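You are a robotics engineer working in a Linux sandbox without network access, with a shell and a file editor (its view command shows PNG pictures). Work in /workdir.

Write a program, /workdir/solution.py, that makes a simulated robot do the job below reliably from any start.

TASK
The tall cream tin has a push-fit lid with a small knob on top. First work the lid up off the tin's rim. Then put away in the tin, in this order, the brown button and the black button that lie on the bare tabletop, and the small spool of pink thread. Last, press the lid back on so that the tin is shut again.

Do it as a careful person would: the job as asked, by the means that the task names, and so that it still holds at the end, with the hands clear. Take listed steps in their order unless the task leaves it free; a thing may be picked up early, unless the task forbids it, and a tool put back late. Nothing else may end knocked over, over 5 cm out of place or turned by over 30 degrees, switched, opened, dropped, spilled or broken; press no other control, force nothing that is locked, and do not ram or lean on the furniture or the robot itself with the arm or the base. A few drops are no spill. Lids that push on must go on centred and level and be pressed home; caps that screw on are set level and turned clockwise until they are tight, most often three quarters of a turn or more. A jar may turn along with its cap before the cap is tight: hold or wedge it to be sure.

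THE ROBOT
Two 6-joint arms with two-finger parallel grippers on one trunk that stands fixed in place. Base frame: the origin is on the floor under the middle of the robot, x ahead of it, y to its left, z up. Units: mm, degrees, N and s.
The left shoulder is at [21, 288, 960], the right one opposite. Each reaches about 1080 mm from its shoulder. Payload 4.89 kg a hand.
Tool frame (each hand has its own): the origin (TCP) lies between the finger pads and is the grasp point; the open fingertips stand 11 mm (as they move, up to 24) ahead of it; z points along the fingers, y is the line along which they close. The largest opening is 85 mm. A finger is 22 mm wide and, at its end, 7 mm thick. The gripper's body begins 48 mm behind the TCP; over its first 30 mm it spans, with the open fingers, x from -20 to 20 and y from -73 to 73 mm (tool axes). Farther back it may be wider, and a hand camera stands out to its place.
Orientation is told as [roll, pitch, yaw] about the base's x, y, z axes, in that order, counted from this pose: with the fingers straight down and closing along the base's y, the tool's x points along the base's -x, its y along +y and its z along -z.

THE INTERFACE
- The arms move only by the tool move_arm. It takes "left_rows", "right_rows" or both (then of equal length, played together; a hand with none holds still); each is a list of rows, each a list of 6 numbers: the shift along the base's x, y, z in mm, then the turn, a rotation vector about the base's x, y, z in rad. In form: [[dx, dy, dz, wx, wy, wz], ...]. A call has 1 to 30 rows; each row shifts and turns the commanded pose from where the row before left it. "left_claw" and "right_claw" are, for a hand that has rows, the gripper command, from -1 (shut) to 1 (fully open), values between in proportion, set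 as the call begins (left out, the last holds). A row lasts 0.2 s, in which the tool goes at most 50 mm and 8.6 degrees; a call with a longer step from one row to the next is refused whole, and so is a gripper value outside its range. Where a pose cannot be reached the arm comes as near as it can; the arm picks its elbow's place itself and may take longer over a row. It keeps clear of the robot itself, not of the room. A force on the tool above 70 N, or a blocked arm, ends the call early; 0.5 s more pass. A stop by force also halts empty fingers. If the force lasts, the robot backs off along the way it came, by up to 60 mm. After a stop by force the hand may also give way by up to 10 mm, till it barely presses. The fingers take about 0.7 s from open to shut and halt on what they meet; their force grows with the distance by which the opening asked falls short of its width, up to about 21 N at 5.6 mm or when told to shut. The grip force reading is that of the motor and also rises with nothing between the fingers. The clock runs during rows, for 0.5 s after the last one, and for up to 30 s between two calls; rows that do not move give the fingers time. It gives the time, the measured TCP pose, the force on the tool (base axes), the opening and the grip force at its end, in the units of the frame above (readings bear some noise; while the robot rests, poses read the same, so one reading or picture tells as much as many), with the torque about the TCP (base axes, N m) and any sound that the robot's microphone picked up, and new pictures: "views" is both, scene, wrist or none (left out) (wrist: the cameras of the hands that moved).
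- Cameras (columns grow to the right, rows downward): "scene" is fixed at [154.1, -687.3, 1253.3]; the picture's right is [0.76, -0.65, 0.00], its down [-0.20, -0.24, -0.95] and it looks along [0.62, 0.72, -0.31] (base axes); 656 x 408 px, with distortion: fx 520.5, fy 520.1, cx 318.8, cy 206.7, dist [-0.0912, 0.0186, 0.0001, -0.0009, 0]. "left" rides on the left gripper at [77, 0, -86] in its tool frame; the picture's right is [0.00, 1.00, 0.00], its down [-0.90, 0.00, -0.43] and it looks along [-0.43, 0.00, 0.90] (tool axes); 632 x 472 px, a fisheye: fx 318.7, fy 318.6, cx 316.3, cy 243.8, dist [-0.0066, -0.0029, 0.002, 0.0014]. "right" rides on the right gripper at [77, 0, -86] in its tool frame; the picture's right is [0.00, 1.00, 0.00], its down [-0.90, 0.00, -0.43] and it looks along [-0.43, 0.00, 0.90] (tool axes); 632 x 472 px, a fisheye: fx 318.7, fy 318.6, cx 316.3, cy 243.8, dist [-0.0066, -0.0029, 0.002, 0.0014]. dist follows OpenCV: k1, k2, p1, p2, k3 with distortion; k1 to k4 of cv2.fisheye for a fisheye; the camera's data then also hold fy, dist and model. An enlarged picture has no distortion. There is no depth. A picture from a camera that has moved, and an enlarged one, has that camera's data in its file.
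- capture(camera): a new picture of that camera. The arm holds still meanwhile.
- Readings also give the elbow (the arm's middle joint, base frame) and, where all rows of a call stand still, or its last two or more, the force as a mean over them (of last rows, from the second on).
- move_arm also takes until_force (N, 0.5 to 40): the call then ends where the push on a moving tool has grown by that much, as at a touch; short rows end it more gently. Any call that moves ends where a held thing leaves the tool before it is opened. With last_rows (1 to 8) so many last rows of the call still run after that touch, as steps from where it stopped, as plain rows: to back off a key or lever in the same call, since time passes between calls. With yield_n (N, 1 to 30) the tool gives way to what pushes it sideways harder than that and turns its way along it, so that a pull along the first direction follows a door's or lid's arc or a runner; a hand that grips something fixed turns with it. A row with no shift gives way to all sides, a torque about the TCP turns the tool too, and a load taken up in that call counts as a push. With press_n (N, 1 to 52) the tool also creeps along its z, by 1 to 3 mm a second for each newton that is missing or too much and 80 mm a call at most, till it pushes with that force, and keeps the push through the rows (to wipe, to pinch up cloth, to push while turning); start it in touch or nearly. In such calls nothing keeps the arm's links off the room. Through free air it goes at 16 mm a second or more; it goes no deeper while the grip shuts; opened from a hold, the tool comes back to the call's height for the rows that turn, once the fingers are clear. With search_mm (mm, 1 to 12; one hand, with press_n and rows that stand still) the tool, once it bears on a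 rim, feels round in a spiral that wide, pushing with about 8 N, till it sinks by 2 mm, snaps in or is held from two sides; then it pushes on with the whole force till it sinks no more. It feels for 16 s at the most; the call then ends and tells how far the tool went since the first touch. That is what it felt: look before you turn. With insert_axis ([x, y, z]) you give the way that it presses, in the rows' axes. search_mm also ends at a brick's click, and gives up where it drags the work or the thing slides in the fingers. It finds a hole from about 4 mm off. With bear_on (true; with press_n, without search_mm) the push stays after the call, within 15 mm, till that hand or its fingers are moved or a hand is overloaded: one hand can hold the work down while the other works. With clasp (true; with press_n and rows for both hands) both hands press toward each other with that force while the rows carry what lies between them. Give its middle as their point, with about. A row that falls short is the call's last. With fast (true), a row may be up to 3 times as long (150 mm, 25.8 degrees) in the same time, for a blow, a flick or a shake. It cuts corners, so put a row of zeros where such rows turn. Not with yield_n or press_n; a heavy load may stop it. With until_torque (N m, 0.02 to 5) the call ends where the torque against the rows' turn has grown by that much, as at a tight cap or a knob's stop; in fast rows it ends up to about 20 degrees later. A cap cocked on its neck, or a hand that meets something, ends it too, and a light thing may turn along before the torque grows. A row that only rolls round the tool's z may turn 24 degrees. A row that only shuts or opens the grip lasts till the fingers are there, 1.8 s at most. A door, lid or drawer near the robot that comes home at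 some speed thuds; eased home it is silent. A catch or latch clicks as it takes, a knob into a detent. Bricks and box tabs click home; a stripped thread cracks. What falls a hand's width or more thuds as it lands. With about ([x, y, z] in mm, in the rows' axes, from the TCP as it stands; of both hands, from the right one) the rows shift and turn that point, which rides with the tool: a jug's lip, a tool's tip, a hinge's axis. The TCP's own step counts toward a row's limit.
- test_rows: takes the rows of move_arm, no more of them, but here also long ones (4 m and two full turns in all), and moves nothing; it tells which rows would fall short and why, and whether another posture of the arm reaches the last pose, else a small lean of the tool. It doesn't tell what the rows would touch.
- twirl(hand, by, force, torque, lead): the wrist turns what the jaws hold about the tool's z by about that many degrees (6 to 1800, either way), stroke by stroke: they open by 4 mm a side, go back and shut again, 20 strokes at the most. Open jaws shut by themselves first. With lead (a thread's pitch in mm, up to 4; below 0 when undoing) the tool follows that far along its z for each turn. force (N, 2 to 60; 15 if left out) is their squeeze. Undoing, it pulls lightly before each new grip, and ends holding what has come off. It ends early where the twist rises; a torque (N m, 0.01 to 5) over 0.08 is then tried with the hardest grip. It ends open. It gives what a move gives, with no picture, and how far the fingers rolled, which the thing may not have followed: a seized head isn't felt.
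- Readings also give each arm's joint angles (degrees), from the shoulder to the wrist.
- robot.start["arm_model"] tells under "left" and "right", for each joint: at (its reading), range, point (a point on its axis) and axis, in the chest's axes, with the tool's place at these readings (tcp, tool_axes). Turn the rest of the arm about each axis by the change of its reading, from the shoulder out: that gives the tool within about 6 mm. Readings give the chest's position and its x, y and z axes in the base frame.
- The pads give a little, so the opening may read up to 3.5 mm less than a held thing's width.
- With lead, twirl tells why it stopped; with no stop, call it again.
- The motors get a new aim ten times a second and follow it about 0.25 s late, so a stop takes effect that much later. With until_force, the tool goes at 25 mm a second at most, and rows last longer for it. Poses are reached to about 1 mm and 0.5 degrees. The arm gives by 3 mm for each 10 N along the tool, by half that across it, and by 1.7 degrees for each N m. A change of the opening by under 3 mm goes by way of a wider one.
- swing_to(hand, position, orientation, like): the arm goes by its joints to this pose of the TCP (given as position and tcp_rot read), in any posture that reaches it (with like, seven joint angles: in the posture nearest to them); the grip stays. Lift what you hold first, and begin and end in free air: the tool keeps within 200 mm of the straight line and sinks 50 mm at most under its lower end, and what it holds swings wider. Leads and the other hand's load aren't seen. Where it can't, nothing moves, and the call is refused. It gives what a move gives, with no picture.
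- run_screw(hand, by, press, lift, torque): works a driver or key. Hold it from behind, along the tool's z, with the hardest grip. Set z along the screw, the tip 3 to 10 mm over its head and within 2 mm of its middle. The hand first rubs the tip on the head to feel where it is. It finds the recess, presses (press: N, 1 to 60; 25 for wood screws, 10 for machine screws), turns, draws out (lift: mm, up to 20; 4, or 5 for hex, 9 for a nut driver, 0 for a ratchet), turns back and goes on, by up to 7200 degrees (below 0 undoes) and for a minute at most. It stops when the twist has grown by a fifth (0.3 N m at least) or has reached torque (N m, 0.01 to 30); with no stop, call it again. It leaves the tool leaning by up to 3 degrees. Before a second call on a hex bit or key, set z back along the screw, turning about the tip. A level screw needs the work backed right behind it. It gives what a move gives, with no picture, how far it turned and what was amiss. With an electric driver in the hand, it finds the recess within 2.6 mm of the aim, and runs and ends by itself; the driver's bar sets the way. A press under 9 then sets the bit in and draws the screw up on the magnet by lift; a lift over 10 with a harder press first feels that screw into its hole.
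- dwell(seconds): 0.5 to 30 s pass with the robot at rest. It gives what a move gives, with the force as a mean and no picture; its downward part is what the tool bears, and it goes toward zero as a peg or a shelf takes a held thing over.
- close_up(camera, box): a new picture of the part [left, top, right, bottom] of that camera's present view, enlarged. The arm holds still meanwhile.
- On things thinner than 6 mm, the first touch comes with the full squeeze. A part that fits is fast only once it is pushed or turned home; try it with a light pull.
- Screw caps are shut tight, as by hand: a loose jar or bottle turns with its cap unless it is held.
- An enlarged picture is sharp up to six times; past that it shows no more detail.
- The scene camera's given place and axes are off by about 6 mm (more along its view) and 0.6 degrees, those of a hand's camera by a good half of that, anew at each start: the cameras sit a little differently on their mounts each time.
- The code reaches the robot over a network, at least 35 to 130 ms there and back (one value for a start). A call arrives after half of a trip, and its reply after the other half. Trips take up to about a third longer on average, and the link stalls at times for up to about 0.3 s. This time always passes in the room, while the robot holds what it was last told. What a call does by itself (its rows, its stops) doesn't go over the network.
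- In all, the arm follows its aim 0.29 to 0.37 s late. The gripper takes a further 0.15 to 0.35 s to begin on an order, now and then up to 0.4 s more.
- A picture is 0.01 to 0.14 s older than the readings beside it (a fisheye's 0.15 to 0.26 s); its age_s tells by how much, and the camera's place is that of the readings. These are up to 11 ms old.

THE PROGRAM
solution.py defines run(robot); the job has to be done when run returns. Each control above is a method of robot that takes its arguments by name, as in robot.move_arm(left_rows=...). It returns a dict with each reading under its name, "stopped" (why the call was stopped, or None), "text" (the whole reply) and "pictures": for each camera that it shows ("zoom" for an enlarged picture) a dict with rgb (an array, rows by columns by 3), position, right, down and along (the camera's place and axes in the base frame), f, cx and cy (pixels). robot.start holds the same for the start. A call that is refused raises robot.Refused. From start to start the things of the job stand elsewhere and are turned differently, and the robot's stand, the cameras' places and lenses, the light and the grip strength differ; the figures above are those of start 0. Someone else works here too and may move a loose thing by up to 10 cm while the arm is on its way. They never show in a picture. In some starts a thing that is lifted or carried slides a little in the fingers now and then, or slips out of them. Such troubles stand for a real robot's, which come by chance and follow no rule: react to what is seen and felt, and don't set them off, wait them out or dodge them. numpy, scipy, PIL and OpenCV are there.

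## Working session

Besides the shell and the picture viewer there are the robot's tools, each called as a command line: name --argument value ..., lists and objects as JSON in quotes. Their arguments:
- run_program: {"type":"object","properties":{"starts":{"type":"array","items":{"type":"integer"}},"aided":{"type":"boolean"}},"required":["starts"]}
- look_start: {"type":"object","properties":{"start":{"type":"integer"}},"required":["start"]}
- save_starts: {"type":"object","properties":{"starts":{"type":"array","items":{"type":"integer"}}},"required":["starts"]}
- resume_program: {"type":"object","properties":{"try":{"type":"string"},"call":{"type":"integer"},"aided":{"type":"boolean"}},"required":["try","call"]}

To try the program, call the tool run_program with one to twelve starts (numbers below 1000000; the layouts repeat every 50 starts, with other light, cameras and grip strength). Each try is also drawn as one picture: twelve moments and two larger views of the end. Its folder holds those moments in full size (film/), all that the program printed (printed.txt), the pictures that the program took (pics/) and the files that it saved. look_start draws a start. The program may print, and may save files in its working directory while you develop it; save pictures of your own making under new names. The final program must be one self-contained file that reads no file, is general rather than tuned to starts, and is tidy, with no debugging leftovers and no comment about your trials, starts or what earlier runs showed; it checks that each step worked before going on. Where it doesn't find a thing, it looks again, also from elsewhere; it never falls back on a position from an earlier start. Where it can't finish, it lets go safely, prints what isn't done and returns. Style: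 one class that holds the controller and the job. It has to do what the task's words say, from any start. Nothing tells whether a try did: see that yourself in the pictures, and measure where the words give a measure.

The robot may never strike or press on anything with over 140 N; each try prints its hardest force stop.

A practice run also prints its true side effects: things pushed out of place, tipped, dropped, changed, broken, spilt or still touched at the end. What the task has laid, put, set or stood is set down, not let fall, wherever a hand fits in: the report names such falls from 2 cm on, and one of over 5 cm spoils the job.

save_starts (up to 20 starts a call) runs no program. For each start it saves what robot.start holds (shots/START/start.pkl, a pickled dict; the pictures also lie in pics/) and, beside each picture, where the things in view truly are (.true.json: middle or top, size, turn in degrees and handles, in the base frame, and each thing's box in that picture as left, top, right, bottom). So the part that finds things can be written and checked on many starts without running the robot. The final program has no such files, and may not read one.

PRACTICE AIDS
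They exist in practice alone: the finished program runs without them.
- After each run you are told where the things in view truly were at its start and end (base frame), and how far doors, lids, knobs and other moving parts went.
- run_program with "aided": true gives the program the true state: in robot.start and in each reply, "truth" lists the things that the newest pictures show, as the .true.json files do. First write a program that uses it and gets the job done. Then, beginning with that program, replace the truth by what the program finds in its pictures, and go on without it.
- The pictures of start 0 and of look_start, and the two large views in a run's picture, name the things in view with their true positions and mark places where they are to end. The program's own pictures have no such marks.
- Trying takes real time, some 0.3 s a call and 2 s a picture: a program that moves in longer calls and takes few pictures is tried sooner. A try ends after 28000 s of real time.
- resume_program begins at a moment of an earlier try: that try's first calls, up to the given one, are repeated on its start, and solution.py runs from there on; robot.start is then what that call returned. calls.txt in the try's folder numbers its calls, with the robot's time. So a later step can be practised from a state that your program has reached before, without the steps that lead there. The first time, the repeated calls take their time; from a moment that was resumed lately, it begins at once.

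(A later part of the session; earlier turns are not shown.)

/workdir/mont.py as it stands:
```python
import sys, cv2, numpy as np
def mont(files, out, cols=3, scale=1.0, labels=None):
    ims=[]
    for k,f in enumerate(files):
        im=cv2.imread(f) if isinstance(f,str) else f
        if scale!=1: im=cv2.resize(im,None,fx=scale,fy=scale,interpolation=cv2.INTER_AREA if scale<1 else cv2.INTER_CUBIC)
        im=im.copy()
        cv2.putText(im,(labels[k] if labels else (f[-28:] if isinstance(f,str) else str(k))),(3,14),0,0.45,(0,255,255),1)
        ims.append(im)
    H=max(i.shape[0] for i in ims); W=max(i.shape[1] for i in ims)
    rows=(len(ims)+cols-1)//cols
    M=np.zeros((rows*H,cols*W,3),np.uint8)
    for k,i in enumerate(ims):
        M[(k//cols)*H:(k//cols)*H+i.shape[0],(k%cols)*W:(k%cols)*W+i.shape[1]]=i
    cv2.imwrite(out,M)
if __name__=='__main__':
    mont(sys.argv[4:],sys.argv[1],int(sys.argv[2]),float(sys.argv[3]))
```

View /workdir/view/a.jpg

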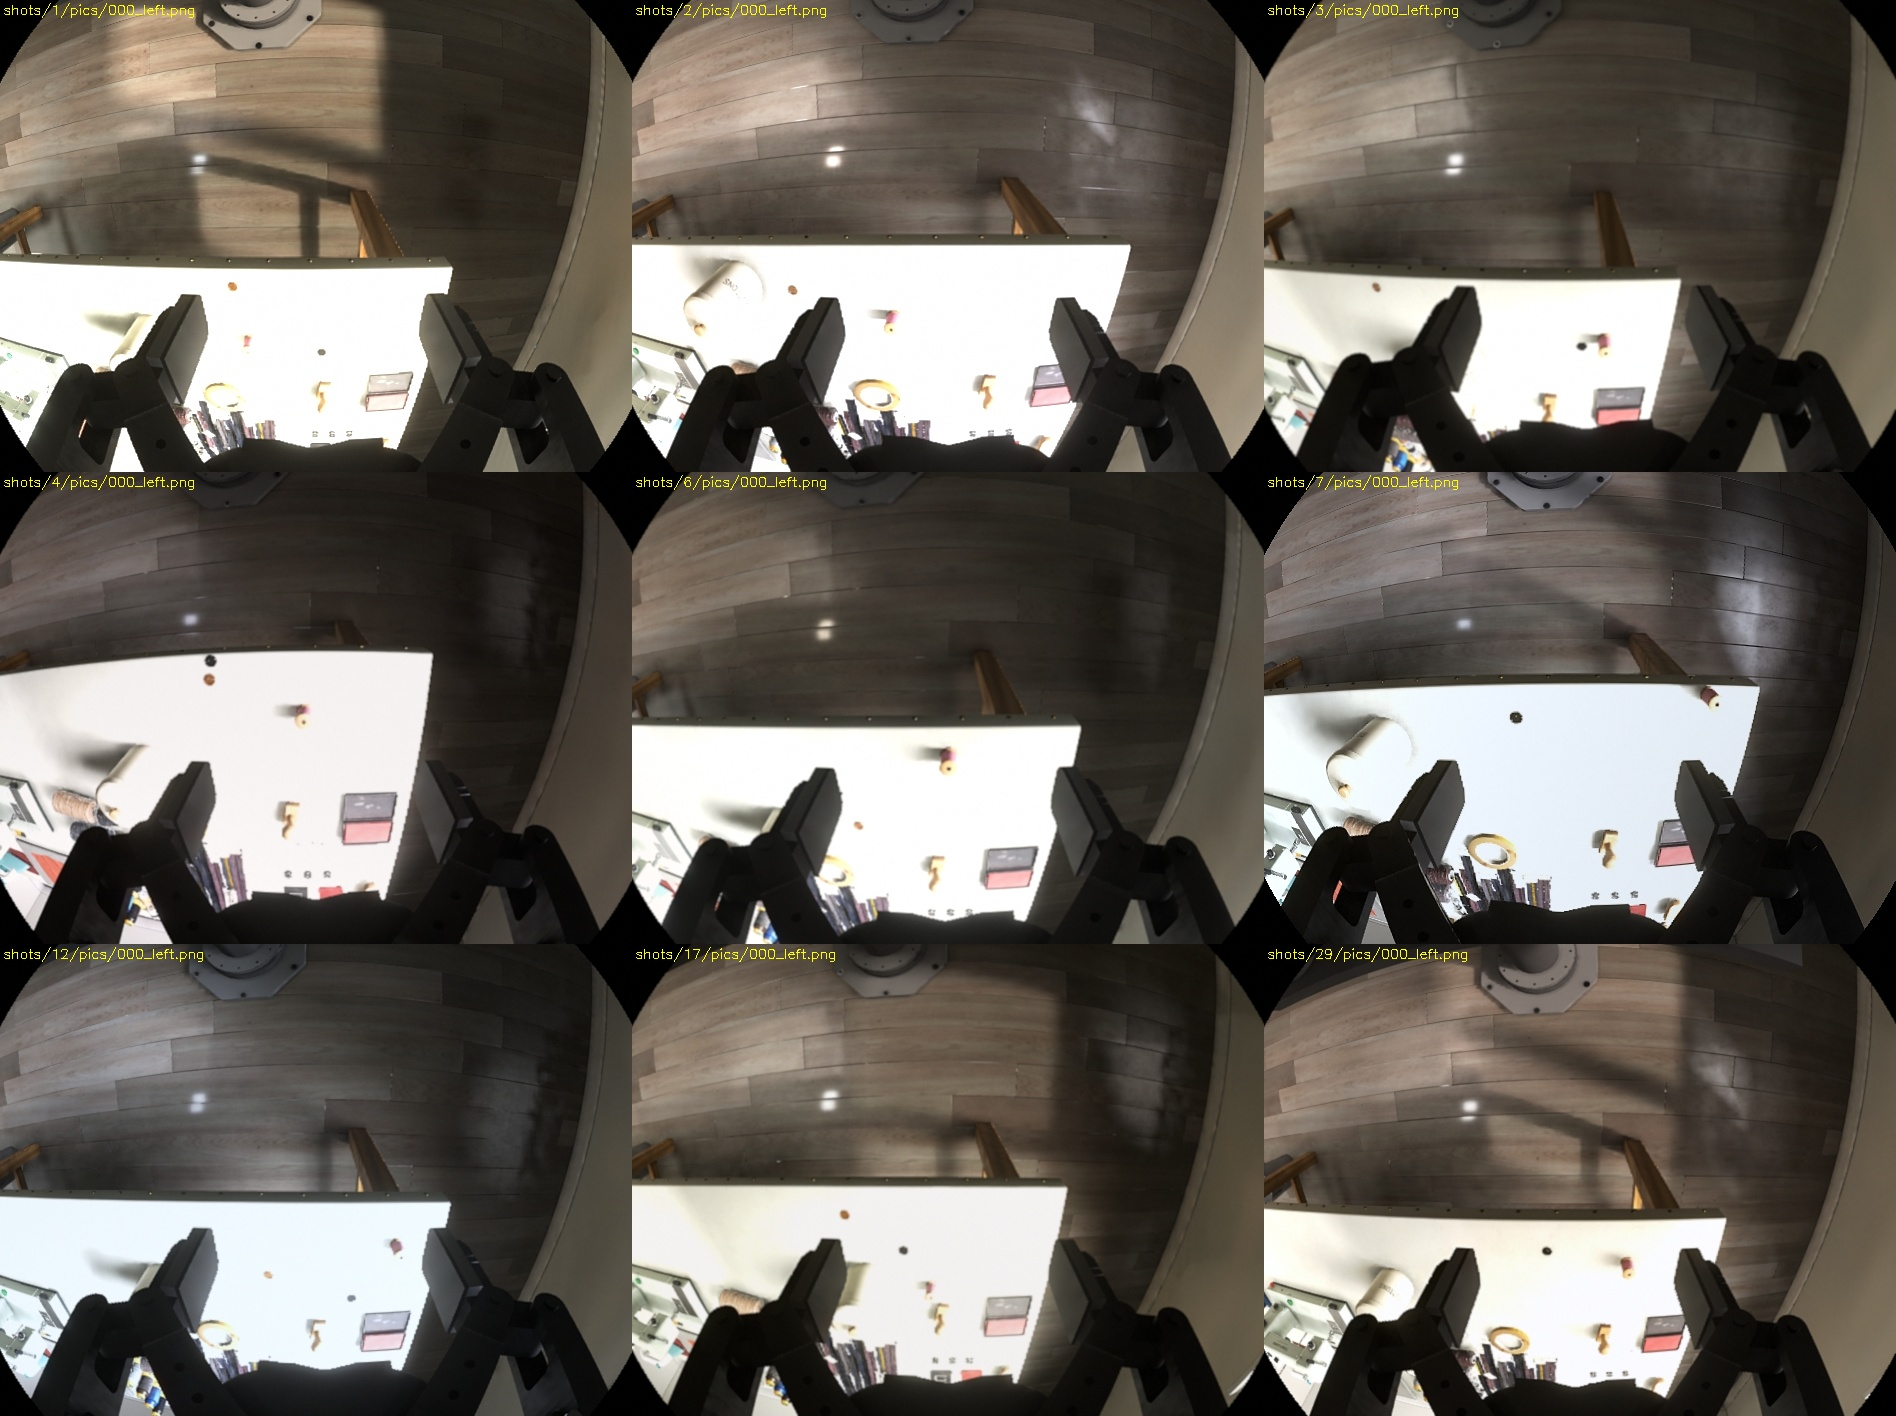

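```bash
cd /workdir; mkdir -p dev; cat > dev/base.py <<'E'
import numpy as np, cv2, pickle
from scipy.spatial.transform import Rotation as Rot
R0=np.diag([-1.,1,-1])
def ori(roll=0,pitch=0,yaw=0): return Rot.from_euler('xyz',[roll,pitch,yaw],degrees=True).as_matrix()@R0
def claw(w): return float(np.clip(w/42.5-1,-1,1))
class B:
    def __init__(s,robot):
        s.r=robot; s.last=robot.start
        s.truth={}
        s.note(robot.start)
    def note(s,o):
        if 'left_position' in o: s.last=o
        return o
    def pose(s,h): return np.array(s.last[h+'_position'],float), ori(*s.last[h+'_tcp_rot'])
    def show(s,h,tag=''):
        o=s.last
        print(tag,'t',o['time_s'],h,o[h+'_position'],o[h+'_tcp_rot'],'F',o[h+'_force'],'T',o[h+'_torque'],'w',o[h+'_width'],'g',o[h+'_grip_force'],'stop',o['stopped'], o.get('sound',''))
    def rows(s,d,w,step=40,turn=8):
        n=max(1,int(np.ceil(max(np.linalg.norm(d)/step,np.degrees(np.linalg.norm(w))/turn))))
        return [list(map(float,np.r_[d,w]/n))]*n
    def by(s,h,d=(0,0,0),w=(0,0,0),step=40,turn=8,width=None,still=0,**k):
        rows=s.rows(np.array(d,float),np.array(w,float),step,turn)+[[0.]*6]*still
        while rows:
            a={h+'_rows':rows[:30]}; rows=rows[30:]
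            if width is not None: a[h+'_claw']=claw(width)
            o=s.note(s.r.move_arm(**a,**k))
            if o['stopped']: break
        return o
    def to(s,h,p=None,R=None,**k):
        p0,Rc=s.pose(h)
        d=np.zeros(3) if p is None else np.array(p,float)-p0
        w=np.zeros(3) if R is None else Rot.from_matrix(R@Rc.T).as_rotvec()
        return s.by(h,d,w,**k)
    def grip(s,h,width,n=4): return s.by(h,width=width,still=n)
    def thing(s,name,k=0,o=None):
        return [t for t in (o or s.r.start)['truth'] if t['name']==name][k]
E
cat > dev/e1.py <<'E'
def run(robot):
    b=B(robot)
    print(robot.start['truth'])
    tin=np.array([739.,-301,0])
    h='right'
    b.to(h,[tin[0]-150,tin[1],1000],ori(0,-40,0)); b.show(h)
    o=robot.capture(camera=h); print(o.keys()); print(o['text'])
    b.to(h,[tin[0],tin[1],1000],ori(0,0,0)); b.show(h)
    robot.capture(camera=h)
    b.to(h,[tin[0],tin[1],960],ori(0,0,0),width=45); b.show(h)
    robot.capture(camera=h)
    o=robot.close_up(camera='scene',box=[400,220,510,310])
    print({k:v for k,v in o['pictures']['zoom'].items() if k!='rgb'})
    b.to(h,[tin[0],tin[1],920],step=5,until_force=3); b.show(h,'touch'); print(b.last['text'])
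    b.by(h,[0,0,3],still=2); b.show(h)
    b.grip(h,0); b.show(h,'grip')
    robot.capture(camera=h)
    robot.close_up(camera='scene',box=[390,220,520,400])
    for i in range(14):
        b.by(h,[0,0,2 if i<10 else 6],still=3); b.show(h,'pull')
    print(b.last['text'])
    robot.close_up(camera='scene',box=[370,190,540,400])
    robot.capture(camera=h)
E
cat dev/base.py dev/e1.py > solution.py
```

```text
(no output)
```

run_program --starts '[0]' --aided true

```text
start 0: the program ran to its end; ended at 35 s after 28 calls; force stops 0; side effects: button tin/cap is still touched; picture: runs/003_start0/film.png
truly, at the start (base frame, mm): button tin middle [739.0, -301.0, 827.0], turned 22.0 degrees; button middle [700.0, 200.0, 762.0], turned -73.0 degrees; button middle [868.0, 132.0, 762.0], turned -104.0 degrees; thread spool middle [863.0, 277.0, 781.0], turned -152.0 degrees; lid middle [739.0, -301.0, 903.0], turned 22.0 degrees
truly, at the end (base frame, mm): button tin middle [739.0, -302.0, 827.0], turned 22.0 degrees; button middle [700.0, 200.0, 762.0], turned -73.0 degrees; button middle [868.0, 132.0, 762.0], turned -104.0 degrees; thread spool middle [863.0, 277.0, 781.0], turned -152.0 degrees; lid middle [738.0, -301.0, 948.0], turned 22.0 degrees; wrapped thread roll middle [1047.0, -359.0, 791.0], turned 90.0 degrees; wrapped thread roll middle [1061.0, -210.0, 787.0], turned 90.0 degrees; strip of clear wrapping film middle [1116.0, -186.0, 767.0], its own corners [[1112.0, -242.0, 766.0], [1139.0, -154.0, 793.0], [1127.0, -133.0, 770.0], [1107.0, -214.0, 784.0]], 76% lying open
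truly, parts that move: zip tape turns from 0 (shut) to 100 (open) degrees: 0.3 at the start, 0.3 to 0.3 on the way, 0.3 at the end
8.8, -301.6, 933.5] [0.0, 0.0, 0.0] F [1.0, 0.6, -0.9] T [0.02, -0.05, -0.02] w 21.1 g 21.1 stop None 
pull t 15.3 right [738.9, -301.6, 936.1] [0.0, 0.0, 0.0] F [0.4, 1.3, -0.4] T [-0.01, 0.02, 0.01] w 21.1 g 21.0 stop None 
pull t 16.9 right [738.8, -301.7, 937.5] [0.0, 0.0, 0.0] F [-1.0, 0.2, -1.0] T [0.02, 0.0, 0.02] w 21.1 g 20.1 stop None 
pull t 18.5 right [738.7, -301.4, 939.5] [0.0, 0.0, 0.0] F [0.6, 0.2, 0.0] T [0.02, -0.01, 0.01] w 21.1 g 21.2 stop None 
pull t 20.1 right [738.8, -301.6, 941.5] [0.0, 0.0, 0.0] F [-0.5, 0.1, -0.7] T [0.0, -0.02, 0.03] w 21.1 g 21.0 stop None 
pull t 21.7 right [738.8, -301.8, 944.0] [0.0, 0.0, 0.0] F [0.9, 0.5, -0.9] T [-0.02, 0.01, -0.02] w 21.1 g 20.8 stop None 
pull t 23.2 right [738.7, -301.6, 946.4] [0.0, 0.0, 0.0] F [0.0, 0.4, -0.6] T [-0.04, -0.01, 0.0] w 21.1 g 20.8 stop None 
pull t 24.8 right [739.0, -301.7, 948.3] [0.0, 0.0, 0.0] F [0.2, -0.5, -1.4] T [-0.03, -0.03, 0.05] w 21.1 g 20.8 stop None 
pull t 26.4 right [739.0, -301.5, 950.1] [0.0, 0.0, 0.0] F [-0.2, 0.3, -0.6] T [-0.01, -0.01, 0.01] w 21.1 g 20.7 stop None 
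pull t 28.0 right [738.9, -301.6, 952.5] [0.0, 0.0, 0.0] F [0.2, -0.3, -0.2] T [0.01, 0.01, 0.05] w 21.1 g 20.6 stop None 
pull t 29.6 right [738.2, -300.8, 958.4] [0.0, 0.0, 0.0] F [-0.1, 0.2, -0.3] T [0.0, 0.0, -0.01] w 21.1 g 20.5 stop None 
pull t 31.2 right [738.0, -301.3, 964.5] [0.0, 0.0, 0.0] F [-0.6, -0.4, -0.8] T [0.0, -0.02, 0.03] w 21.1 g 20.7 stop None 
pull t 32.8 right [738.6, -302.1, 970.5] [0.0, 0.0, 0.0] F [-0.4, 1.3, -0.8] T [0.01, 0.03, -0.03] w 20.5 g 21.0 stop None 
pull t 34.4 right [737.8, -301.1, 976.5] [0.0, 0.0, 0.0] F [1.5, -0.5, -0.5] T [-0.02, -0.03, -0.02] w 20.5 g 20.4 stop None 
time_s: 34.4
left_position: [543.2, 137.6, 1114.9]
left_tcp_rot: [0.0, 0.0, 0.0]
left_force: [-0.9, 0.3, 0.3]
left_mean force: [0.08, 0.08, 0.0]
left_torque: [0.0, -0.02, 0.04]
left_width: 85.4
left_grip_force: 0.1
left_joint angles: [16.4, 7.1, 0.0, 86.6, 93.7, 90.0, 16.4]
left_elbow: [109.1, 396.3, 1379.6]
right_position: [737.8, -301.1, 976.5]
right_tcp_rot: [0.0, 0.0, 0.0]
right_force: [1.5, -0.5, -0.5]
right_mean force: [-0.37, 0.16, -0.43]
right_torque: [-0.02, -0.03, -0.02]
right_width: 20.5
right_grip_force: 20.4
right_joint angles: [-1.3, 28.1, 0.0, 79.1, 107.2, 90.0, -1.3]
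right_elbow: [259.5, -420.6, 1334.3]
right joints allow a turn about the tool's z of: [170.0, -170.0]
chest position: [-0.0, 0.0, 959.8]
chest axes: [[1.0, 0.0, 0.0], [0.0, 1.0, 0.0], [0.0, 0.0, 1.0]]
```

```bash
cd /workdir; ls -R runs/003_start0 | head -60; head -c 6000 runs/003_start0/printed.txt; cat runs/003_start0/calls.txt | head -20
```

```text
runs/003_start0:
calls.txt
film
film.png
pics
printed.txt
solution.py

runs/003_start0/film:
00_0s.png
01_5s.png
02_5s.png
03_12s.png
04_17s.png
05_17s.png
06_23s.png
07_23s.png
08_30s.png
09_35s.png
10_35s.png
11_35s.png

runs/003_start0/pics:
000_left.json
000_left.png
000_right.json
000_right.png
000_scene.json
000_scene.png
002_right.json
002_right.png
004_right.json
004_right.png
007_right.json
007_right.png
008_zoom.json
008_zoom.png
013_right.json
013_right.png
014_zoom.json
014_zoom.png
032_zoom.json
032_zoom.png
033_right.json
033_right.png
[{'name': 'button tin', 'centre': [739.0, -301.0, 827.0], 'size': [106.0, 106.0, 135.0], 'yaw': 22.0, 'tilt': 0, 'foot_top_z': [760.0, 895.0]}, {'name': 'button', 'centre': [700.0, 200.0, 762.0], 'size': [22.0, 21.0, 4.0], 'yaw': -73.0, 'tilt': 0, 'foot_top_z': [760.0, 764.0]}, {'name': 'button', 'centre': [868.0, 132.0, 762.0], 'size': [22.0, 21.0, 4.0], 'yaw': -104.0, 'tilt': 0, 'foot_top_z': [760.0, 764.0]}, {'name': 'thread spool', 'centre': [863.0, 277.0, 781.0], 'size': [28.0, 28.0, 43.0], 'yaw': -152.0, 'tilt': 0, 'foot_top_z': [760.0, 803.0]}, {'name': 'lid', 'centre': [739.0, -301.0, 903.0], 'size': [112.0, 112.0, 44.0], 'yaw': 22.0, 'tilt': 0, 'foot_top_z': [881.0, 925.0], 'handles': [[739.0, -301.0, 920.0]]}]
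 t 1.8 right [588.8, -300.7, 1001.6] [-0.1, -39.8, -0.2] F [-0.2, 0.0, -1.1] T [-0.01, 0.0, 0.0] w 85.4 g 0.2 stop None 
dict_keys(['stopped', 'text', 'taken', 'truth', 'pictures'])
taken
 t 3.7 right [738.8, -300.6, 999.3] [0.3, -0.2, 0.0] F [-0.1, 0.0, -0.3] T [-0.02, 0.01, 0.01] w 85.4 g 0.0 stop None 
 t 5.5 right [739.9, -300.6, 959.0] [0.0, 0.0, 0.0] F [-0.1, 0.0, -0.4] T [0.0, 0.01, 0.0] w 45.2 g 0.1 stop None 
{'position': array([ 154.1, -687.3, 1253.3]), 'right': array([ 0.7602, -0.6497,  0.    ]), 'down': array([-0.204 , -0.2387, -0.9494]), 'along': array([ 0.6168,  0.7218, -0.314 ]), 'f': 2334.7, 'cx': -291.1, 'cy': -60.2, 'age_s': 0.101}
touch t 8.1 right [738.7, -301.8, 929.2] [0.0, 0.0, 0.0] F [0.1, -0.1, 0.9] T [0.05, 0.01, 0.0] w 45.2 g 0.5 stop stopped in row 8 (right hand): the force on the tool changed by as much as was asked; the commanded pose now lies on the row's line, as far along as the tool got 
time_s: 8.1
left_position: [543.2, 137.6, 1114.9]
left_tcp_rot: [0.0, 0.0, 0.0]
left_force: [0.3, -0.7, 0.4]
left_torque: [-0.03, -0.02, -0.04]
left_width: 85.4
left_grip_force: 0.1
left_joint angles: [16.4, 7.1, 0.0, 86.6, 93.7, 90.0, 16.4]
left_elbow: [109.1, 396.3, 1379.6]
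right_position: [738.7, -301.8, 929.2]
right_tcp_rot: [0.0, 0.0, 0.0]
right_force: [0.1, -0.1, 0.9]
right_torque: [0.05, 0.01, 0.0]
right_width: 45.2
right_grip_force: 0.5
right_joint angles: [-1.4, 30.5, 0.0, 82.7, 113.3, 90.0, -1.3]
right_elbow: [273.2, -416.9, 1326.2]
right joints allow a turn about the tool's z of: [170.0, -170.0]
chest position: [-0.0, 0.0, 959.8]
chest axes: [[1.0, 0.0, 0.0], [0.0, 1.0, 0.0], [0.0, 0.0, 1.0]]
stopped in row 8 (right hand): the force on the tool changed by as much as was asked; the commanded pose now lies on the row's line, as far along as the tool got
 t 9.4 right [738.7, -301.6, 931.7] [0.0, 0.0, 0.0] F [-0.2, -0.6, -0.7] T [-0.03, -0.03, 0.01] w 45.2 g 0.1 stop None 
grip t 11.8 right [738.7, -301.5, 931.7] [-0.1, 0.0, 0.0] F [0.3, 1.3, -0.7] T [-0.06, -0.03, 0.02] w 21.1 g 20.6 stop None 
pull t 13.7 right [738.8, -301.6, 933.5] [0.0, 0.0, 0.0] F [1.0, 0.6, -0.9] T [0.02, -0.05, -0.02] w 21.1 g 21.1 stop None 
pull t 15.3 right [738.9, -301.6, 936.1] [0.0, 0.0, 0.0] F [0.4, 1.3, -0.4] T [-0.01, 0.02, 0.01] w 21.1 g 21.0 stop None 
pull t 16.9 right [738.8, -301.7, 937.5] [0.0, 0.0, 0.0] F [-1.0, 0.2, -1.0] T [0.02, 0.0, 0.02] w 21.1 g 20.1 stop None 
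pull t 18.5 right [738.7, -301.4, 939.5] [0.0, 0.0, 0.0] F [0.6, 0.2, 0.0] T [0.02, -0.01, 0.01] w 21.1 g 21.2 stop None 
pull t 20.1 right [738.8, -301.6, 941.5] [0.0, 0.0, 0.0] F [-0.5, 0.1, -0.7] T [0.0, -0.02, 0.03] w 21.1 g 21.0 stop None 
pull t 21.7 right [738.8, -301.8, 944.0] [0.0, 0.0, 0.0] F [0.9, 0.5, -0.9] T [-0.02, 0.01, -0.02] w 21.1 g 20.8 stop None 
pull t 23.2 right [738.7, -301.6, 946.4] [0.0, 0.0, 0.0] F [0.0, 0.4, -0.6] T [-0.04, -0.01, 0.0] w 21.1 g 20.8 stop None 
pull t 24.8 right [739.0, -301.7, 948.3] [0.0, 0.0, 0.0] F [0.2, -0.5, -1.4] T [-0.03, -0.03, 0.05] w 21.1 g 20.8 stop None 
pull t 26.4 right [739.0, -301.5, 950.1] [0.0, 0.0, 0.0] F [-0.2, 0.3, -0.6] T [-0.01, -0.01, 0.01] w 21.1 g 20.7 stop None 
pull t 28.0 right [738.9, -301.6, 952.5] [0.0, 0.0, 0.0] F [0.2, -0.3, -0.2] T [0.01, 0.01, 0.05] w 21.1 g 20.6 stop None 
pull t 29.6 right [738.2, -300.8, 958.4] [0.0, 0.0, 0.0] F [-0.1, 0.2, -0.3] T [0.0, 0.0, -0.01] w 21.1 g 20.5 stop None 
pull t 31.2 right [738.0, -301.3, 964.5] [0.0, 0.0, 0.0] F [-0.6, -0.4, -0.8] T [0.0, -0.02, 0.03] w 21.1 g 20.7 stop None 
pull t 32.8 right [738.6, -302.1, 970.5] [0.0, 0.0, 0.0] F [-0.4, 1.3, -0.8] T [0.01, 0.03, -0.03] w 20.5 g 21.0 stop None 
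pull t 34.4 right [737.8, -301.1, 976.5] [0.0, 0.0, 0.0] F [1.5, -0.5, -0.5] T [-0.02, -0.03, -0.02] w 20.5 g 20.4 stop None 
time_s: 34.4
left_position: [543.2, 137.6, 1114.9]
left_tcp_rot: [0.0, 0.0, 0.0]
left_force: [-0.9, 0.3, 0.3]
left_mean force: [0.08, 0.08, 0.0]
left_torque: [0.0, -0.02, 0.04]
left_width: 85.4
left_grip_force: 0.1
left_joint angles: [16.4, 7.1, 0.0, 86.6, 93.7, 90.0, 16.4]
left_elbow: [109.1, 396.3, 1379.6]
right_position: [737.8, -301.1, 976.5]
right_tcp_rot: [0.0, 0.0, 0.0]
right_force: [1.5, -0.5, -0.5]
right_mean force: [-0.37, 0.16, -0.43]
right_torque: [-0.02, -0.03, -0.02]
right_width: 20.5
right_grip_force: 20.4
right_joint angles: [-1.3, 28.1, 0.0, 79.1, 107.2, 90.0, -1.3]
right_elbow: [259.5, -420.6, 1334.3]
right joints allow a turn about the tool's z of: [170.0, -170.0]
chest position: [-0.0, 0.0, 959.8]
chest axes: [[1.0, 0.0, 0.0], [0.0, 1.0, 0.0], [0.0, 0.0, 1.0]]
1 1.8 s move_arm
2 1.9 s capture
3 3.7 s move_arm
4 3.8 s capture
5 5.5 s move_arm
6 5.6 s capture
7 5.8 s close_up
8 8.1 s move_arm
9 9.4 s move_arm
10 11.8 s move_arm
11 12.0 s capture
12 12.1 s close_up
13 13.7 s move_arm
14 15.3 s move_arm
15 16.9 s move_arm
16 18.5 s move_arm
17 20.1 s move_arm
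18 21.7 s move_arm
19 23.2 s move_arm
20 24.8 s move_arm
```

View /workdir/runs/003_start0/film.png

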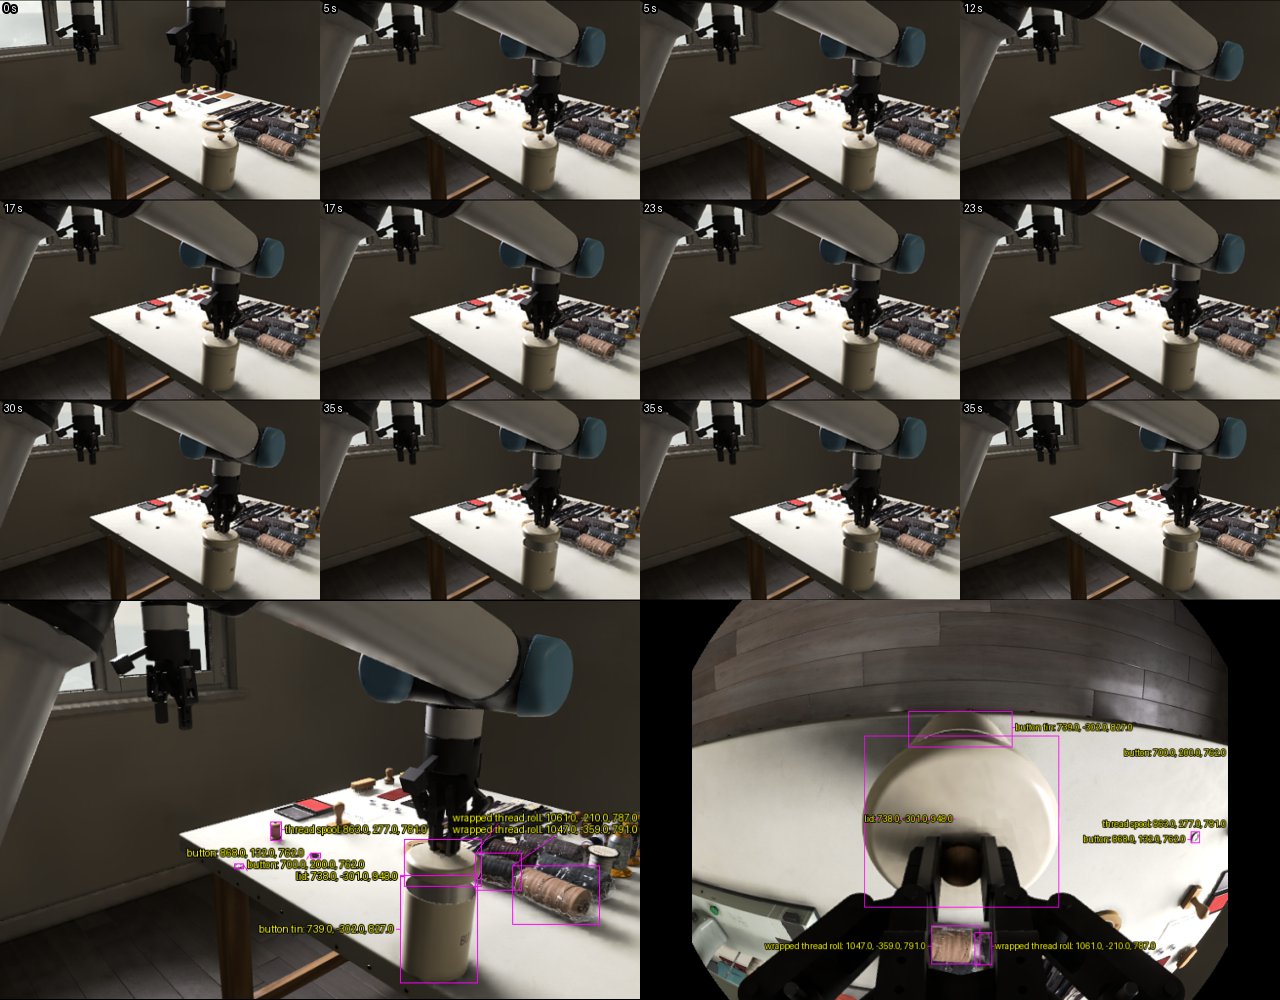

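```bash
cd /workdir; python3 mont.py view/a.jpg 3 1 runs/003_start0/pics/{002_right,004_right,007_right,008_zoom,014_zoom,032_zoom}.png; python3 -c "
import cv2
for f in ['008_zoom','014_zoom','032_zoom']: print(cv2.imread(f'runs/003_start0/pics/{f}.png').shape)"; cat runs/003_start0/pics/032_zoom.json
```

```text
(412, 656, 3)
(412, 656, 3)
(412, 656, 3)
{"position": [154.1, -687.3, 1253.3], "right": [0.7602, -0.6497, 0.0], "down": [-0.204, -0.2387, -0.9494], "along": [0.6168, 0.7218, -0.314], "f": 990.6, "cx": 62.1, "cy": 32.2, "age_s": 0.121}
```

View /workdir/view/a.jpg

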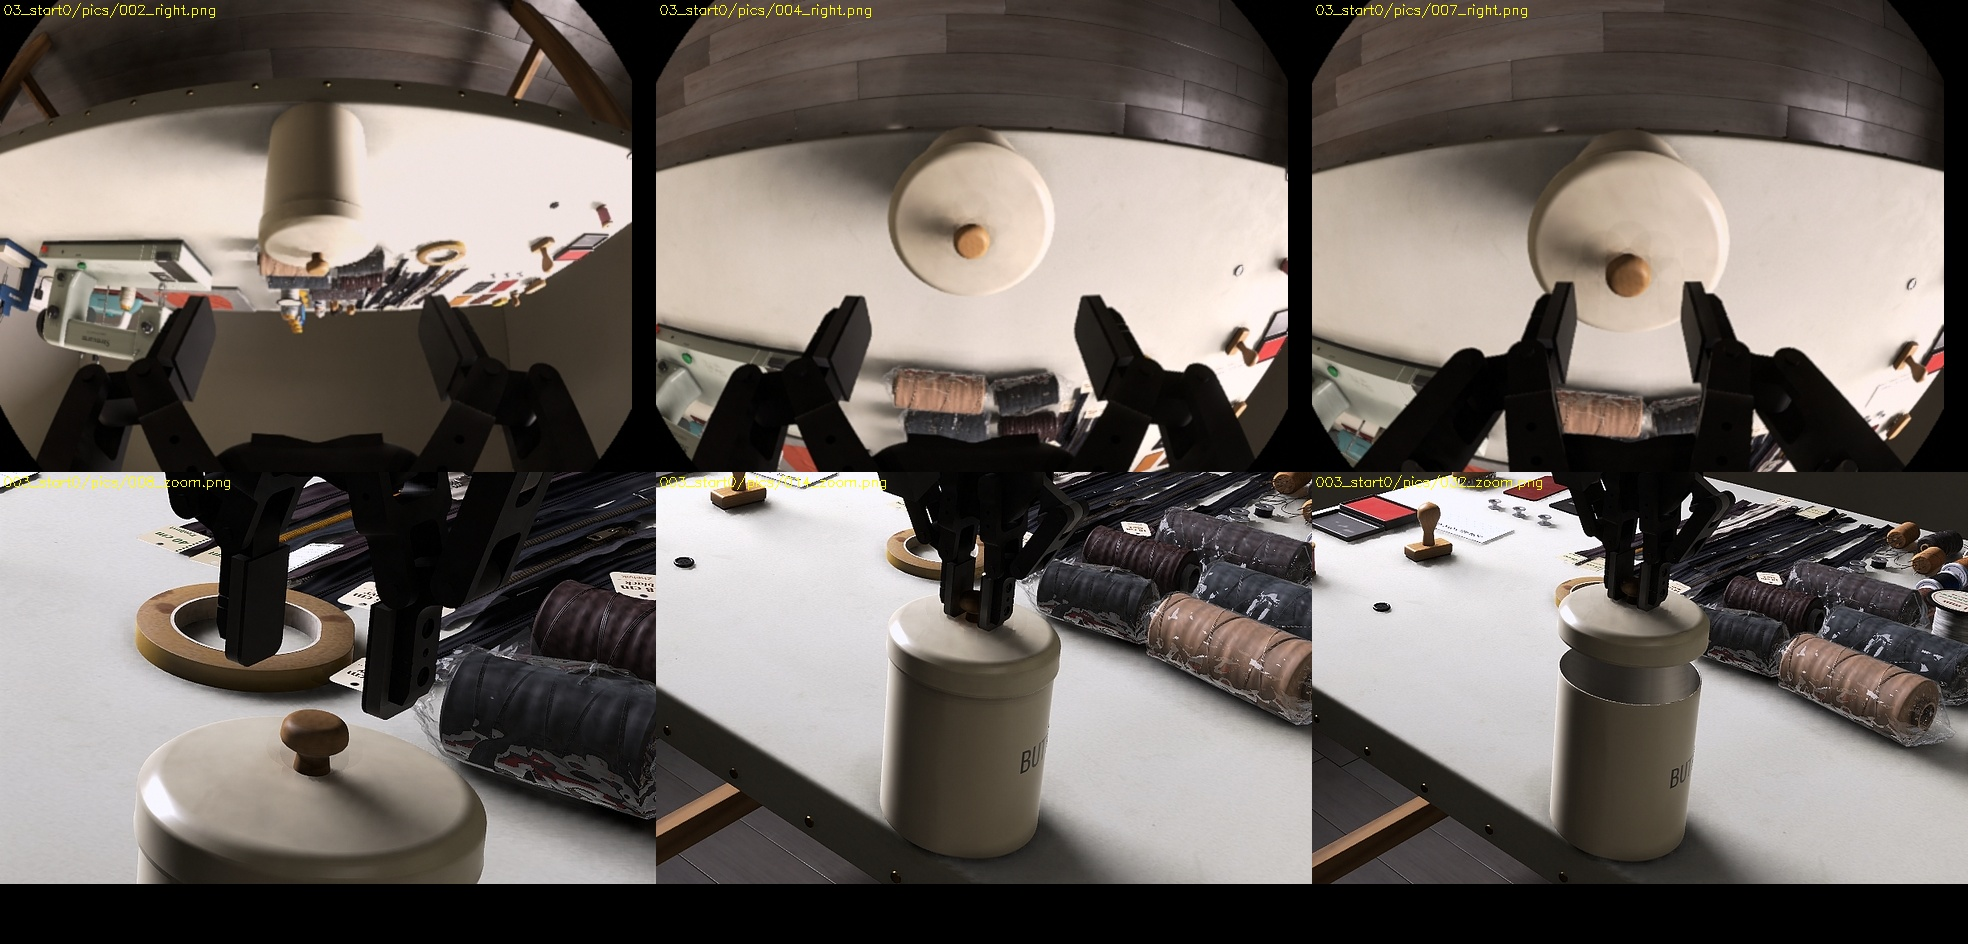

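```bash
cd /workdir; sed -i "s/'F',o\[h+'_force'\]/'F',o.get(h+'_mean force',o[h+'_force'])/; s/'stop',o\['stopped'\]/'stop',(o['stopped'] or '')[:60]/" dev/base.py; cat > dev/e2.py <<'E'
def run(robot):
    b=B(robot)
    tin=np.array([739.,-301,0])
    h='right'
    b.to(h,[tin[0],tin[1],960],ori(0,0,0),width=45); b.show(h)
    b.to(h,[tin[0],tin[1],932],step=10); b.show(h)
    b.grip(h,0); b.show(h,'grip')
    b.by(h,still=6); b.show(h,'rest')
    for i in range(6):
        b.by(h,[0,0,.5],still=6); b.show(h,'pull')
    b.by(h,[0,0,60],step=10,still=6); b.show(h,'up')
    b.to(h,[760,-470,990]); b.to(h,[760,-470,830],step=20)
    b.to(h,[760,-470,800],step=3,until_force=3); b.show(h,'lid down')
    b.grip(h,45); b.by(h,[0,0,60]); robot.capture(camera=h)
    b.to(h,[760,-470,1000]); b.to(h,[tin[0]+76,tin[1],1000],width=85); robot.capture(camera=h)
    b.to(h,[tin[0],tin[1],980],width=20); robot.capture(camera=h)
    b.to(h,[tin[0],tin[1],880],step=20); b.show(h)
    b.to(h,[tin[0],tin[1],790],step=3,until_force=3); b.show(h,'depth w20')
    robot.close_up(camera='scene',box=[390,220,520,330]);robot.capture(camera=h)
    b.by(h,[0,0,20],step=10); b.grip(h,0)
    b.to(h,[tin[0],tin[1],790],step=3,until_force=3); b.show(h,'depth w0')
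    b.to(h,[tin[0],tin[1],1000],step=20); b.to(h,[600,-500,1100])
    h='left'
    for k,(x,y) in enumerate([(700,200),(868,132)]):
        b.to(h,[x,y,980],width=40); b.to(h,[x,y,830]); robot.capture(camera=h)
        robot.close_up(camera=h,box=[256,200,376,320])
        b.to(h,[x,y,795],step=10); b.to(h,[x,y,775],step=2,until_force=3); b.show(h,'table')
        b.by(h,[0,0,2.5],still=2); b.show(h); b.grip(h,0); b.show(h,'grip')
        b.by(h,[0,0,60],step=10); b.show(h,'up'); robot.capture(camera=h)
        b.to(h,[x,y,980]); b.to(h,[tin[0],tin[1],980],ori(0,0,-30)); b.show(h,'over')
        b.to(h,[tin[0],tin[1],900],step=20); b.show(h,'in')
        if k==0:
            b.to(h,[tin[0],tin[1],790],step=3,until_force=3); b.show(h,'depth'); b.by(h,[0,0,6])
        b.grip(h,30); b.show(h,'open'); print(b.last['text'][-200:])
        b.to(h,[tin[0],tin[1],980],step=20); robot.capture(camera=h)
        b.to(h,[750,100,980],ori(0,0,0))
    b.to(h,[863,277,860],width=60); robot.capture(camera=h)
    b.to(h,[800,277,830],ori(0,-45,0)); robot.capture(camera=h);robot.close_up(camera=h,box=[216,130,416,330])
    b.to(h,[700,277,1000],ori(0,0,0))
E
cat dev/base.py dev/e2.py > solution.py
```

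```text
(no output)
```

run_program --starts '[0]' --aided true

```text
start 0: the program ran to its end; ended at 121 s after 74 calls; force stops 0; side effects: none; picture: runs/004_start0/film.png
truly, at the start (base frame, mm): button tin middle [739.0, -301.0, 827.0], turned 22.0 degrees; button middle [700.0, 200.0, 762.0], turned -73.0 degrees; button middle [868.0, 132.0, 762.0], turned -104.0 degrees; thread spool middle [863.0, 277.0, 781.0], turned -152.0 degrees; lid middle [739.0, -301.0, 903.0], turned 22.0 degrees
truly, at the end (base frame, mm): button tin middle [739.0, -302.0, 827.0], turned 23.0 degrees; button middle [704.0, 291.0, 762.0], turned -75.0 degrees; button middle [819.0, -62.0, 762.0], turned -105.0 degrees; thread spool middle [863.0, 277.0, 781.0], turned -152.0 degrees; lid middle [759.0, -469.0, 782.0], turned 22.0 degrees; rubber stamp middle [1030.0, 220.0, 799.0], turned 170.0 degrees; ink pad middle [1050.0, 385.0, 768.0], turned 90.0 degrees
truly, parts that move: zip tape turns from 0 (shut) to 100 (open) degrees: 0.3 at the start, -0 to 0.3 on the way, -0 at the end; presser lever turns from 0 (shut) to 70 (open) degrees: -0 at the start, -0 to -0 on the way, -0 at the end; thread tension nut turns from -150 (shut) to 150 (open) degrees: 0 at the start, 0 to 0 on the way, 0 at the end; bobbin cover slides from 0 (shut) to 68 (open) mm: 0 at the start, 0 to 0 on the way, 0 at the end; needle bar slides from 0 (shut) to 23 (open) mm: 0 at the start, 0 to 0 on the way, 0 at the end; presser bar slides from 0 (shut) to 12 (open) mm: -0 at the start, -0 to -0 on the way, -0 at the end; roller foot turns from 0 (shut) to 360 (open) degrees: 0 at the start, 0 to 0 on the way, 0 at the end; zip tape turns from 0 (shut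) to 100 (open) degrees: -0 at the start, -0 to -0 on the way, -0 at the end
.0, -0.1, 0.0] F [-0.2, 0.7, 0.7] T [0.01, 0.01, -0.02] w 0.0 g 11.1 stop stopped in row 12 (right hand): the force on the tool change 
table t 64.8 left [699.0, 199.1, 782.3] [0.0, 0.1, 0.0] F [0.7, -0.7, 0.6] T [0.0, 0.04, -0.03] w 40.3 g 0.2 stop stopped in row 9 (left hand): the force on the tool changed  
 t 66.2 left [698.9, 199.3, 785.3] [0.0, 0.1, 0.0] F [0.16, -0.23, 0.09] T [-0.03, -0.02, -0.01] w 40.3 g 0.0 stop  
grip t 68.6 left [698.9, 199.3, 785.5] [0.0, 0.1, 0.0] F [-0.17, -0.04, 0.52] T [0.02, -0.01, -0.01] w 21.6 g 20.4 stop  
up t 70.6 left [699.9, 200.8, 845.1] [0.0, 0.1, 0.0] F [0.0, 0.2, 0.1] T [-0.01, -0.01, -0.03] w 21.6 g 20.8 stop  
over t 73.1 left [698.8, 197.5, 980.3] [-0.1, 0.0, -0.1] F [0.2, 1.5, -0.3] T [-0.07, 0.0, 0.02] w 0.3 g 15.4 stop stopped in row 1 (left hand): the held thing left the tool;  
in t 78.1 left [728.3, -186.6, 917.1] [-0.1, -0.1, 0.0] F [-0.6, -0.6, 0.4] T [-0.03, 0.0, 0.04] w 0.3 g 15.3 stop  
depth t 81.7 left [726.0, -200.2, 899.8] [-0.5, -0.6, 0.0] F [0.2, -1.0, 0.0] T [0.01, 0.01, -0.03] w 0.3 g 16.0 stop  
open t 86.0 left [726.1, -200.2, 905.2] [-0.7, -0.8, 0.0] F [0.1, -0.08, 0.21] T [-0.01, 0.0, -0.03] w 29.9 g 0.0 stop  

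right_elbow: [100.1, -428.8, 1384.4]
left joints allow a turn about the tool's z of: [210.0, -140.0]
chest position: [-0.0, 0.0, 959.8]
chest axes: [[1.0, 0.0, 0.0], [0.0, 1.0, 0.0], [0.0, 0.0, 1.0]]
table t 98.4 left [865.6, 131.9, 782.6] [0.0, 0.0, -0.1] F [0.0, 0.3, 0.5] T [-0.01, 0.01, -0.01] w 39.9 g 0.1 stop stopped in row 10 (left hand): the force on the tool changed 
 t 99.8 left [865.5, 131.6, 784.5] [0.0, 0.0, -0.1] F [0.24, -0.2, 0.04] T [0.02, -0.02, -0.01] w 39.9 g 0.1 stop  
grip t 102.0 left [865.6, 131.6, 784.6] [0.0, 0.0, -0.1] F [0.0, 0.17, -0.21] T [-0.01, 0.0, 0.01] w 21.3 g 20.7 stop  
up t 104.0 left [866.1, 132.6, 846.2] [0.0, 0.0, -0.1] F [0.0, 0.1, -0.1] T [0.01, 0.0, -0.02] w 21.3 g 20.7 stop  
over t 107.9 left [816.5, -39.8, 978.1] [-0.1, -0.1, -11.8] F [0.1, -0.7, 0.4] T [0.03, 0.02, 0.02] w 21.3 g 21.7 stop  
in t 109.1 left [806.0, -64.7, 970.4] [-0.2, -0.5, -11.8] F [0.4, -0.1, -1.1] T [-0.03, 0.02, -0.02] w 21.3 g 20.6 stop  
open t 111.3 left [806.0, -64.7, 970.4] [-0.3, -0.5, -11.8] F [-0.07, 0.0, -0.14] T [0.01, 0.0, -0.01] w 29.4 g 0.0 stop  
w: [99.0, -429.4, 1380.9]
left joints allow a turn about the tool's z of: [180.0, -160.0]
chest position: [-0.0, 0.0, 959.8]
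chest axes: [[1.0, 0.0, 0.0], [0.0, 1.0, 0.0], [0.0, 0.0, 1.0]]
heard: thud
```

```bash
cd /workdir; cut -c1-200 runs/004_start0/printed.txt | head -20; ls runs/004_start0/pics/*.png; python3 mont.py view/a.jpg 4 0.78 $(ls runs/004_start0/pics/*.png | grep -v 000_)
```

```text
 t 2.2 right [738.2, -298.4, 960.1] [0.0, 0.1, 0.0] F [-0.2, 0.0, -1.2] T [-0.01, 0.01, 0.0] w 44.9 g 0.0 stop  
 t 3.6 right [739.6, -303.2, 932.6] [0.0, 0.0, 0.0] F [-0.2, -0.5, 0.9] T [-0.02, -0.03, 0.01] w 44.9 g 0.1 stop  
grip t 6.0 right [739.6, -303.2, 932.5] [0.0, 0.0, 0.0] F [0.06, 0.13, 0.03] T [0.0, 0.02, 0.01] w 20.8 g 21.1 stop  
rest t 8.2 right [739.6, -303.3, 932.5] [0.0, 0.0, 0.0] F [0.08, -0.19, -0.12] T [0.0, 0.0, 0.0] w 20.8 g 21.1 stop  
pull t 10.3 right [739.7, -303.3, 932.5] [0.0, 0.0, 0.0] F [-0.29, 0.0, 0.09] T [0.0, 0.0, 0.0] w 20.8 g 21.3 stop  
pull t 12.5 right [739.6, -303.2, 932.5] [0.0, 0.0, 0.0] F [0.01, 0.01, -0.12] T [-0.01, 0.02, 0.01] w 20.8 g 20.7 stop  
pull t 14.7 right [739.8, -303.3, 934.2] [0.0, 0.0, 0.0] F [0.13, 0.0, 0.83] T [-0.01, 0.0, -0.02] w 20.8 g 20.9 stop  
pull t 16.9 right [739.8, -303.3, 934.2] [0.0, 0.0, 0.0] F [0.12, 0.13, 0.42] T [0.02, 0.02, -0.01] w 20.8 g 20.6 stop  
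pull t 19.1 right [739.8, -303.3, 934.2] [0.0, 0.0, 0.0] F [0.09, -0.11, 0.3] T [-0.04, -0.02, 0.02] w 20.8 g 21.1 stop  
pull t 21.3 right [740.2, -303.9, 934.6] [0.0, 0.0, 0.0] F [0.13, 0.2, -0.07] T [-0.01, 0.04, -0.01] w 20.8 g 21.1 stop  
up t 24.5 right [739.8, -302.9, 995.0] [0.0, 0.0, 0.0] F [-0.13, -0.34, -0.74] T [0.01, -0.02, -0.01] w 20.8 g 20.6 stop  
lid down t 31.1 right [760.3, -469.3, 811.8] [0.0, 0.0, 0.0] F [0.0, 0.3, 0.9] T [0.02, -0.05, 0.0] w 20.8 g 20.8 stop stopped in row 9 (right hand): the force on the tool changed 
 t 42.3 right [736.9, -301.0, 880.5] [0.1, -0.1, 0.0] F [-0.5, -0.4, -0.8] T [0.0, 0.01, 0.05] w 20.0 g 0.0 stop  
depth w20 t 45.0 right [739.0, -301.2, 858.7] [0.1, -0.1, 0.0] F [0.2, -0.1, 0.7] T [0.02, -0.01, 0.01] w 19.6 g 0.1 stop stopped in row 10 (right hand): the force on the tool change 
depth w0 t 51.6 right [739.2, -301.8, 849.8] [0.0, -0.1, 0.0] F [-0.2, 0.7, 0.7] T [0.01, 0.01, -0.02] w 0.0 g 11.1 stop stopped in row 12 (right hand): the force on the tool change 
table t 64.8 left [699.0, 199.1, 782.3] [0.0, 0.1, 0.0] F [0.7, -0.7, 0.6] T [0.0, 0.04, -0.03] w 40.3 g 0.2 stop stopped in row 9 (left hand): the force on the tool changed  
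 t 66.2 left [698.9, 199.3, 785.3] [0.0, 0.1, 0.0] F [0.16, -0.23, 0.09] T [-0.03, -0.02, -0.01] w 40.3 g 0.0 stop  
grip t 68.6 left [698.9, 199.3, 785.5] [0.0, 0.1, 0.0] F [-0.17, -0.04, 0.52] T [0.02, -0.01, -0.01] w 21.6 g 20.4 stop  
up t 70.6 left [699.9, 200.8, 845.1] [0.0, 0.1, 0.0] F [0.0, 0.2, 0.1] T [-0.01, -0.01, -0.03] w 21.6 g 20.8 stop  
over t 73.1 left [698.8, 197.5, 980.3] [-0.1, 0.0, -0.1] F [0.2, 1.5, -0.3] T [-0.07, 0.0, 0.02] w 0.3 g 15.4 stop stopped in row 1 (left hand): the held thing left the tool;  
runs/004_start0/pics/000_left.png
runs/004_start0/pics/000_right.png
runs/004_start0/pics/000_scene.png
runs/004_start0/pics/022_right.png
runs/004_start0/pics/026_right.png
runs/004_start0/pics/028_right.png
runs/004_start0/pics/032_zoom.png
runs/004_start0/pics/033_right.png
runs/004_start0/pics/044_left.png
runs/004_start0/pics/045_zoom.png
runs/004_start0/pics/052_left.png
runs/004_start0/pics/064_left.png
runs/004_start0/pics/069_left.png
runs/004_start0/pics/070_zoom.png
runs/004_start0/pics/078_left.png
runs/004_start0/pics/085_left.png
runs/004_start0/pics/089_left.png
runs/004_start0/pics/091_left.png
runs/004_start0/pics/092_zoom.png
```

View /workdir/view/a.jpg

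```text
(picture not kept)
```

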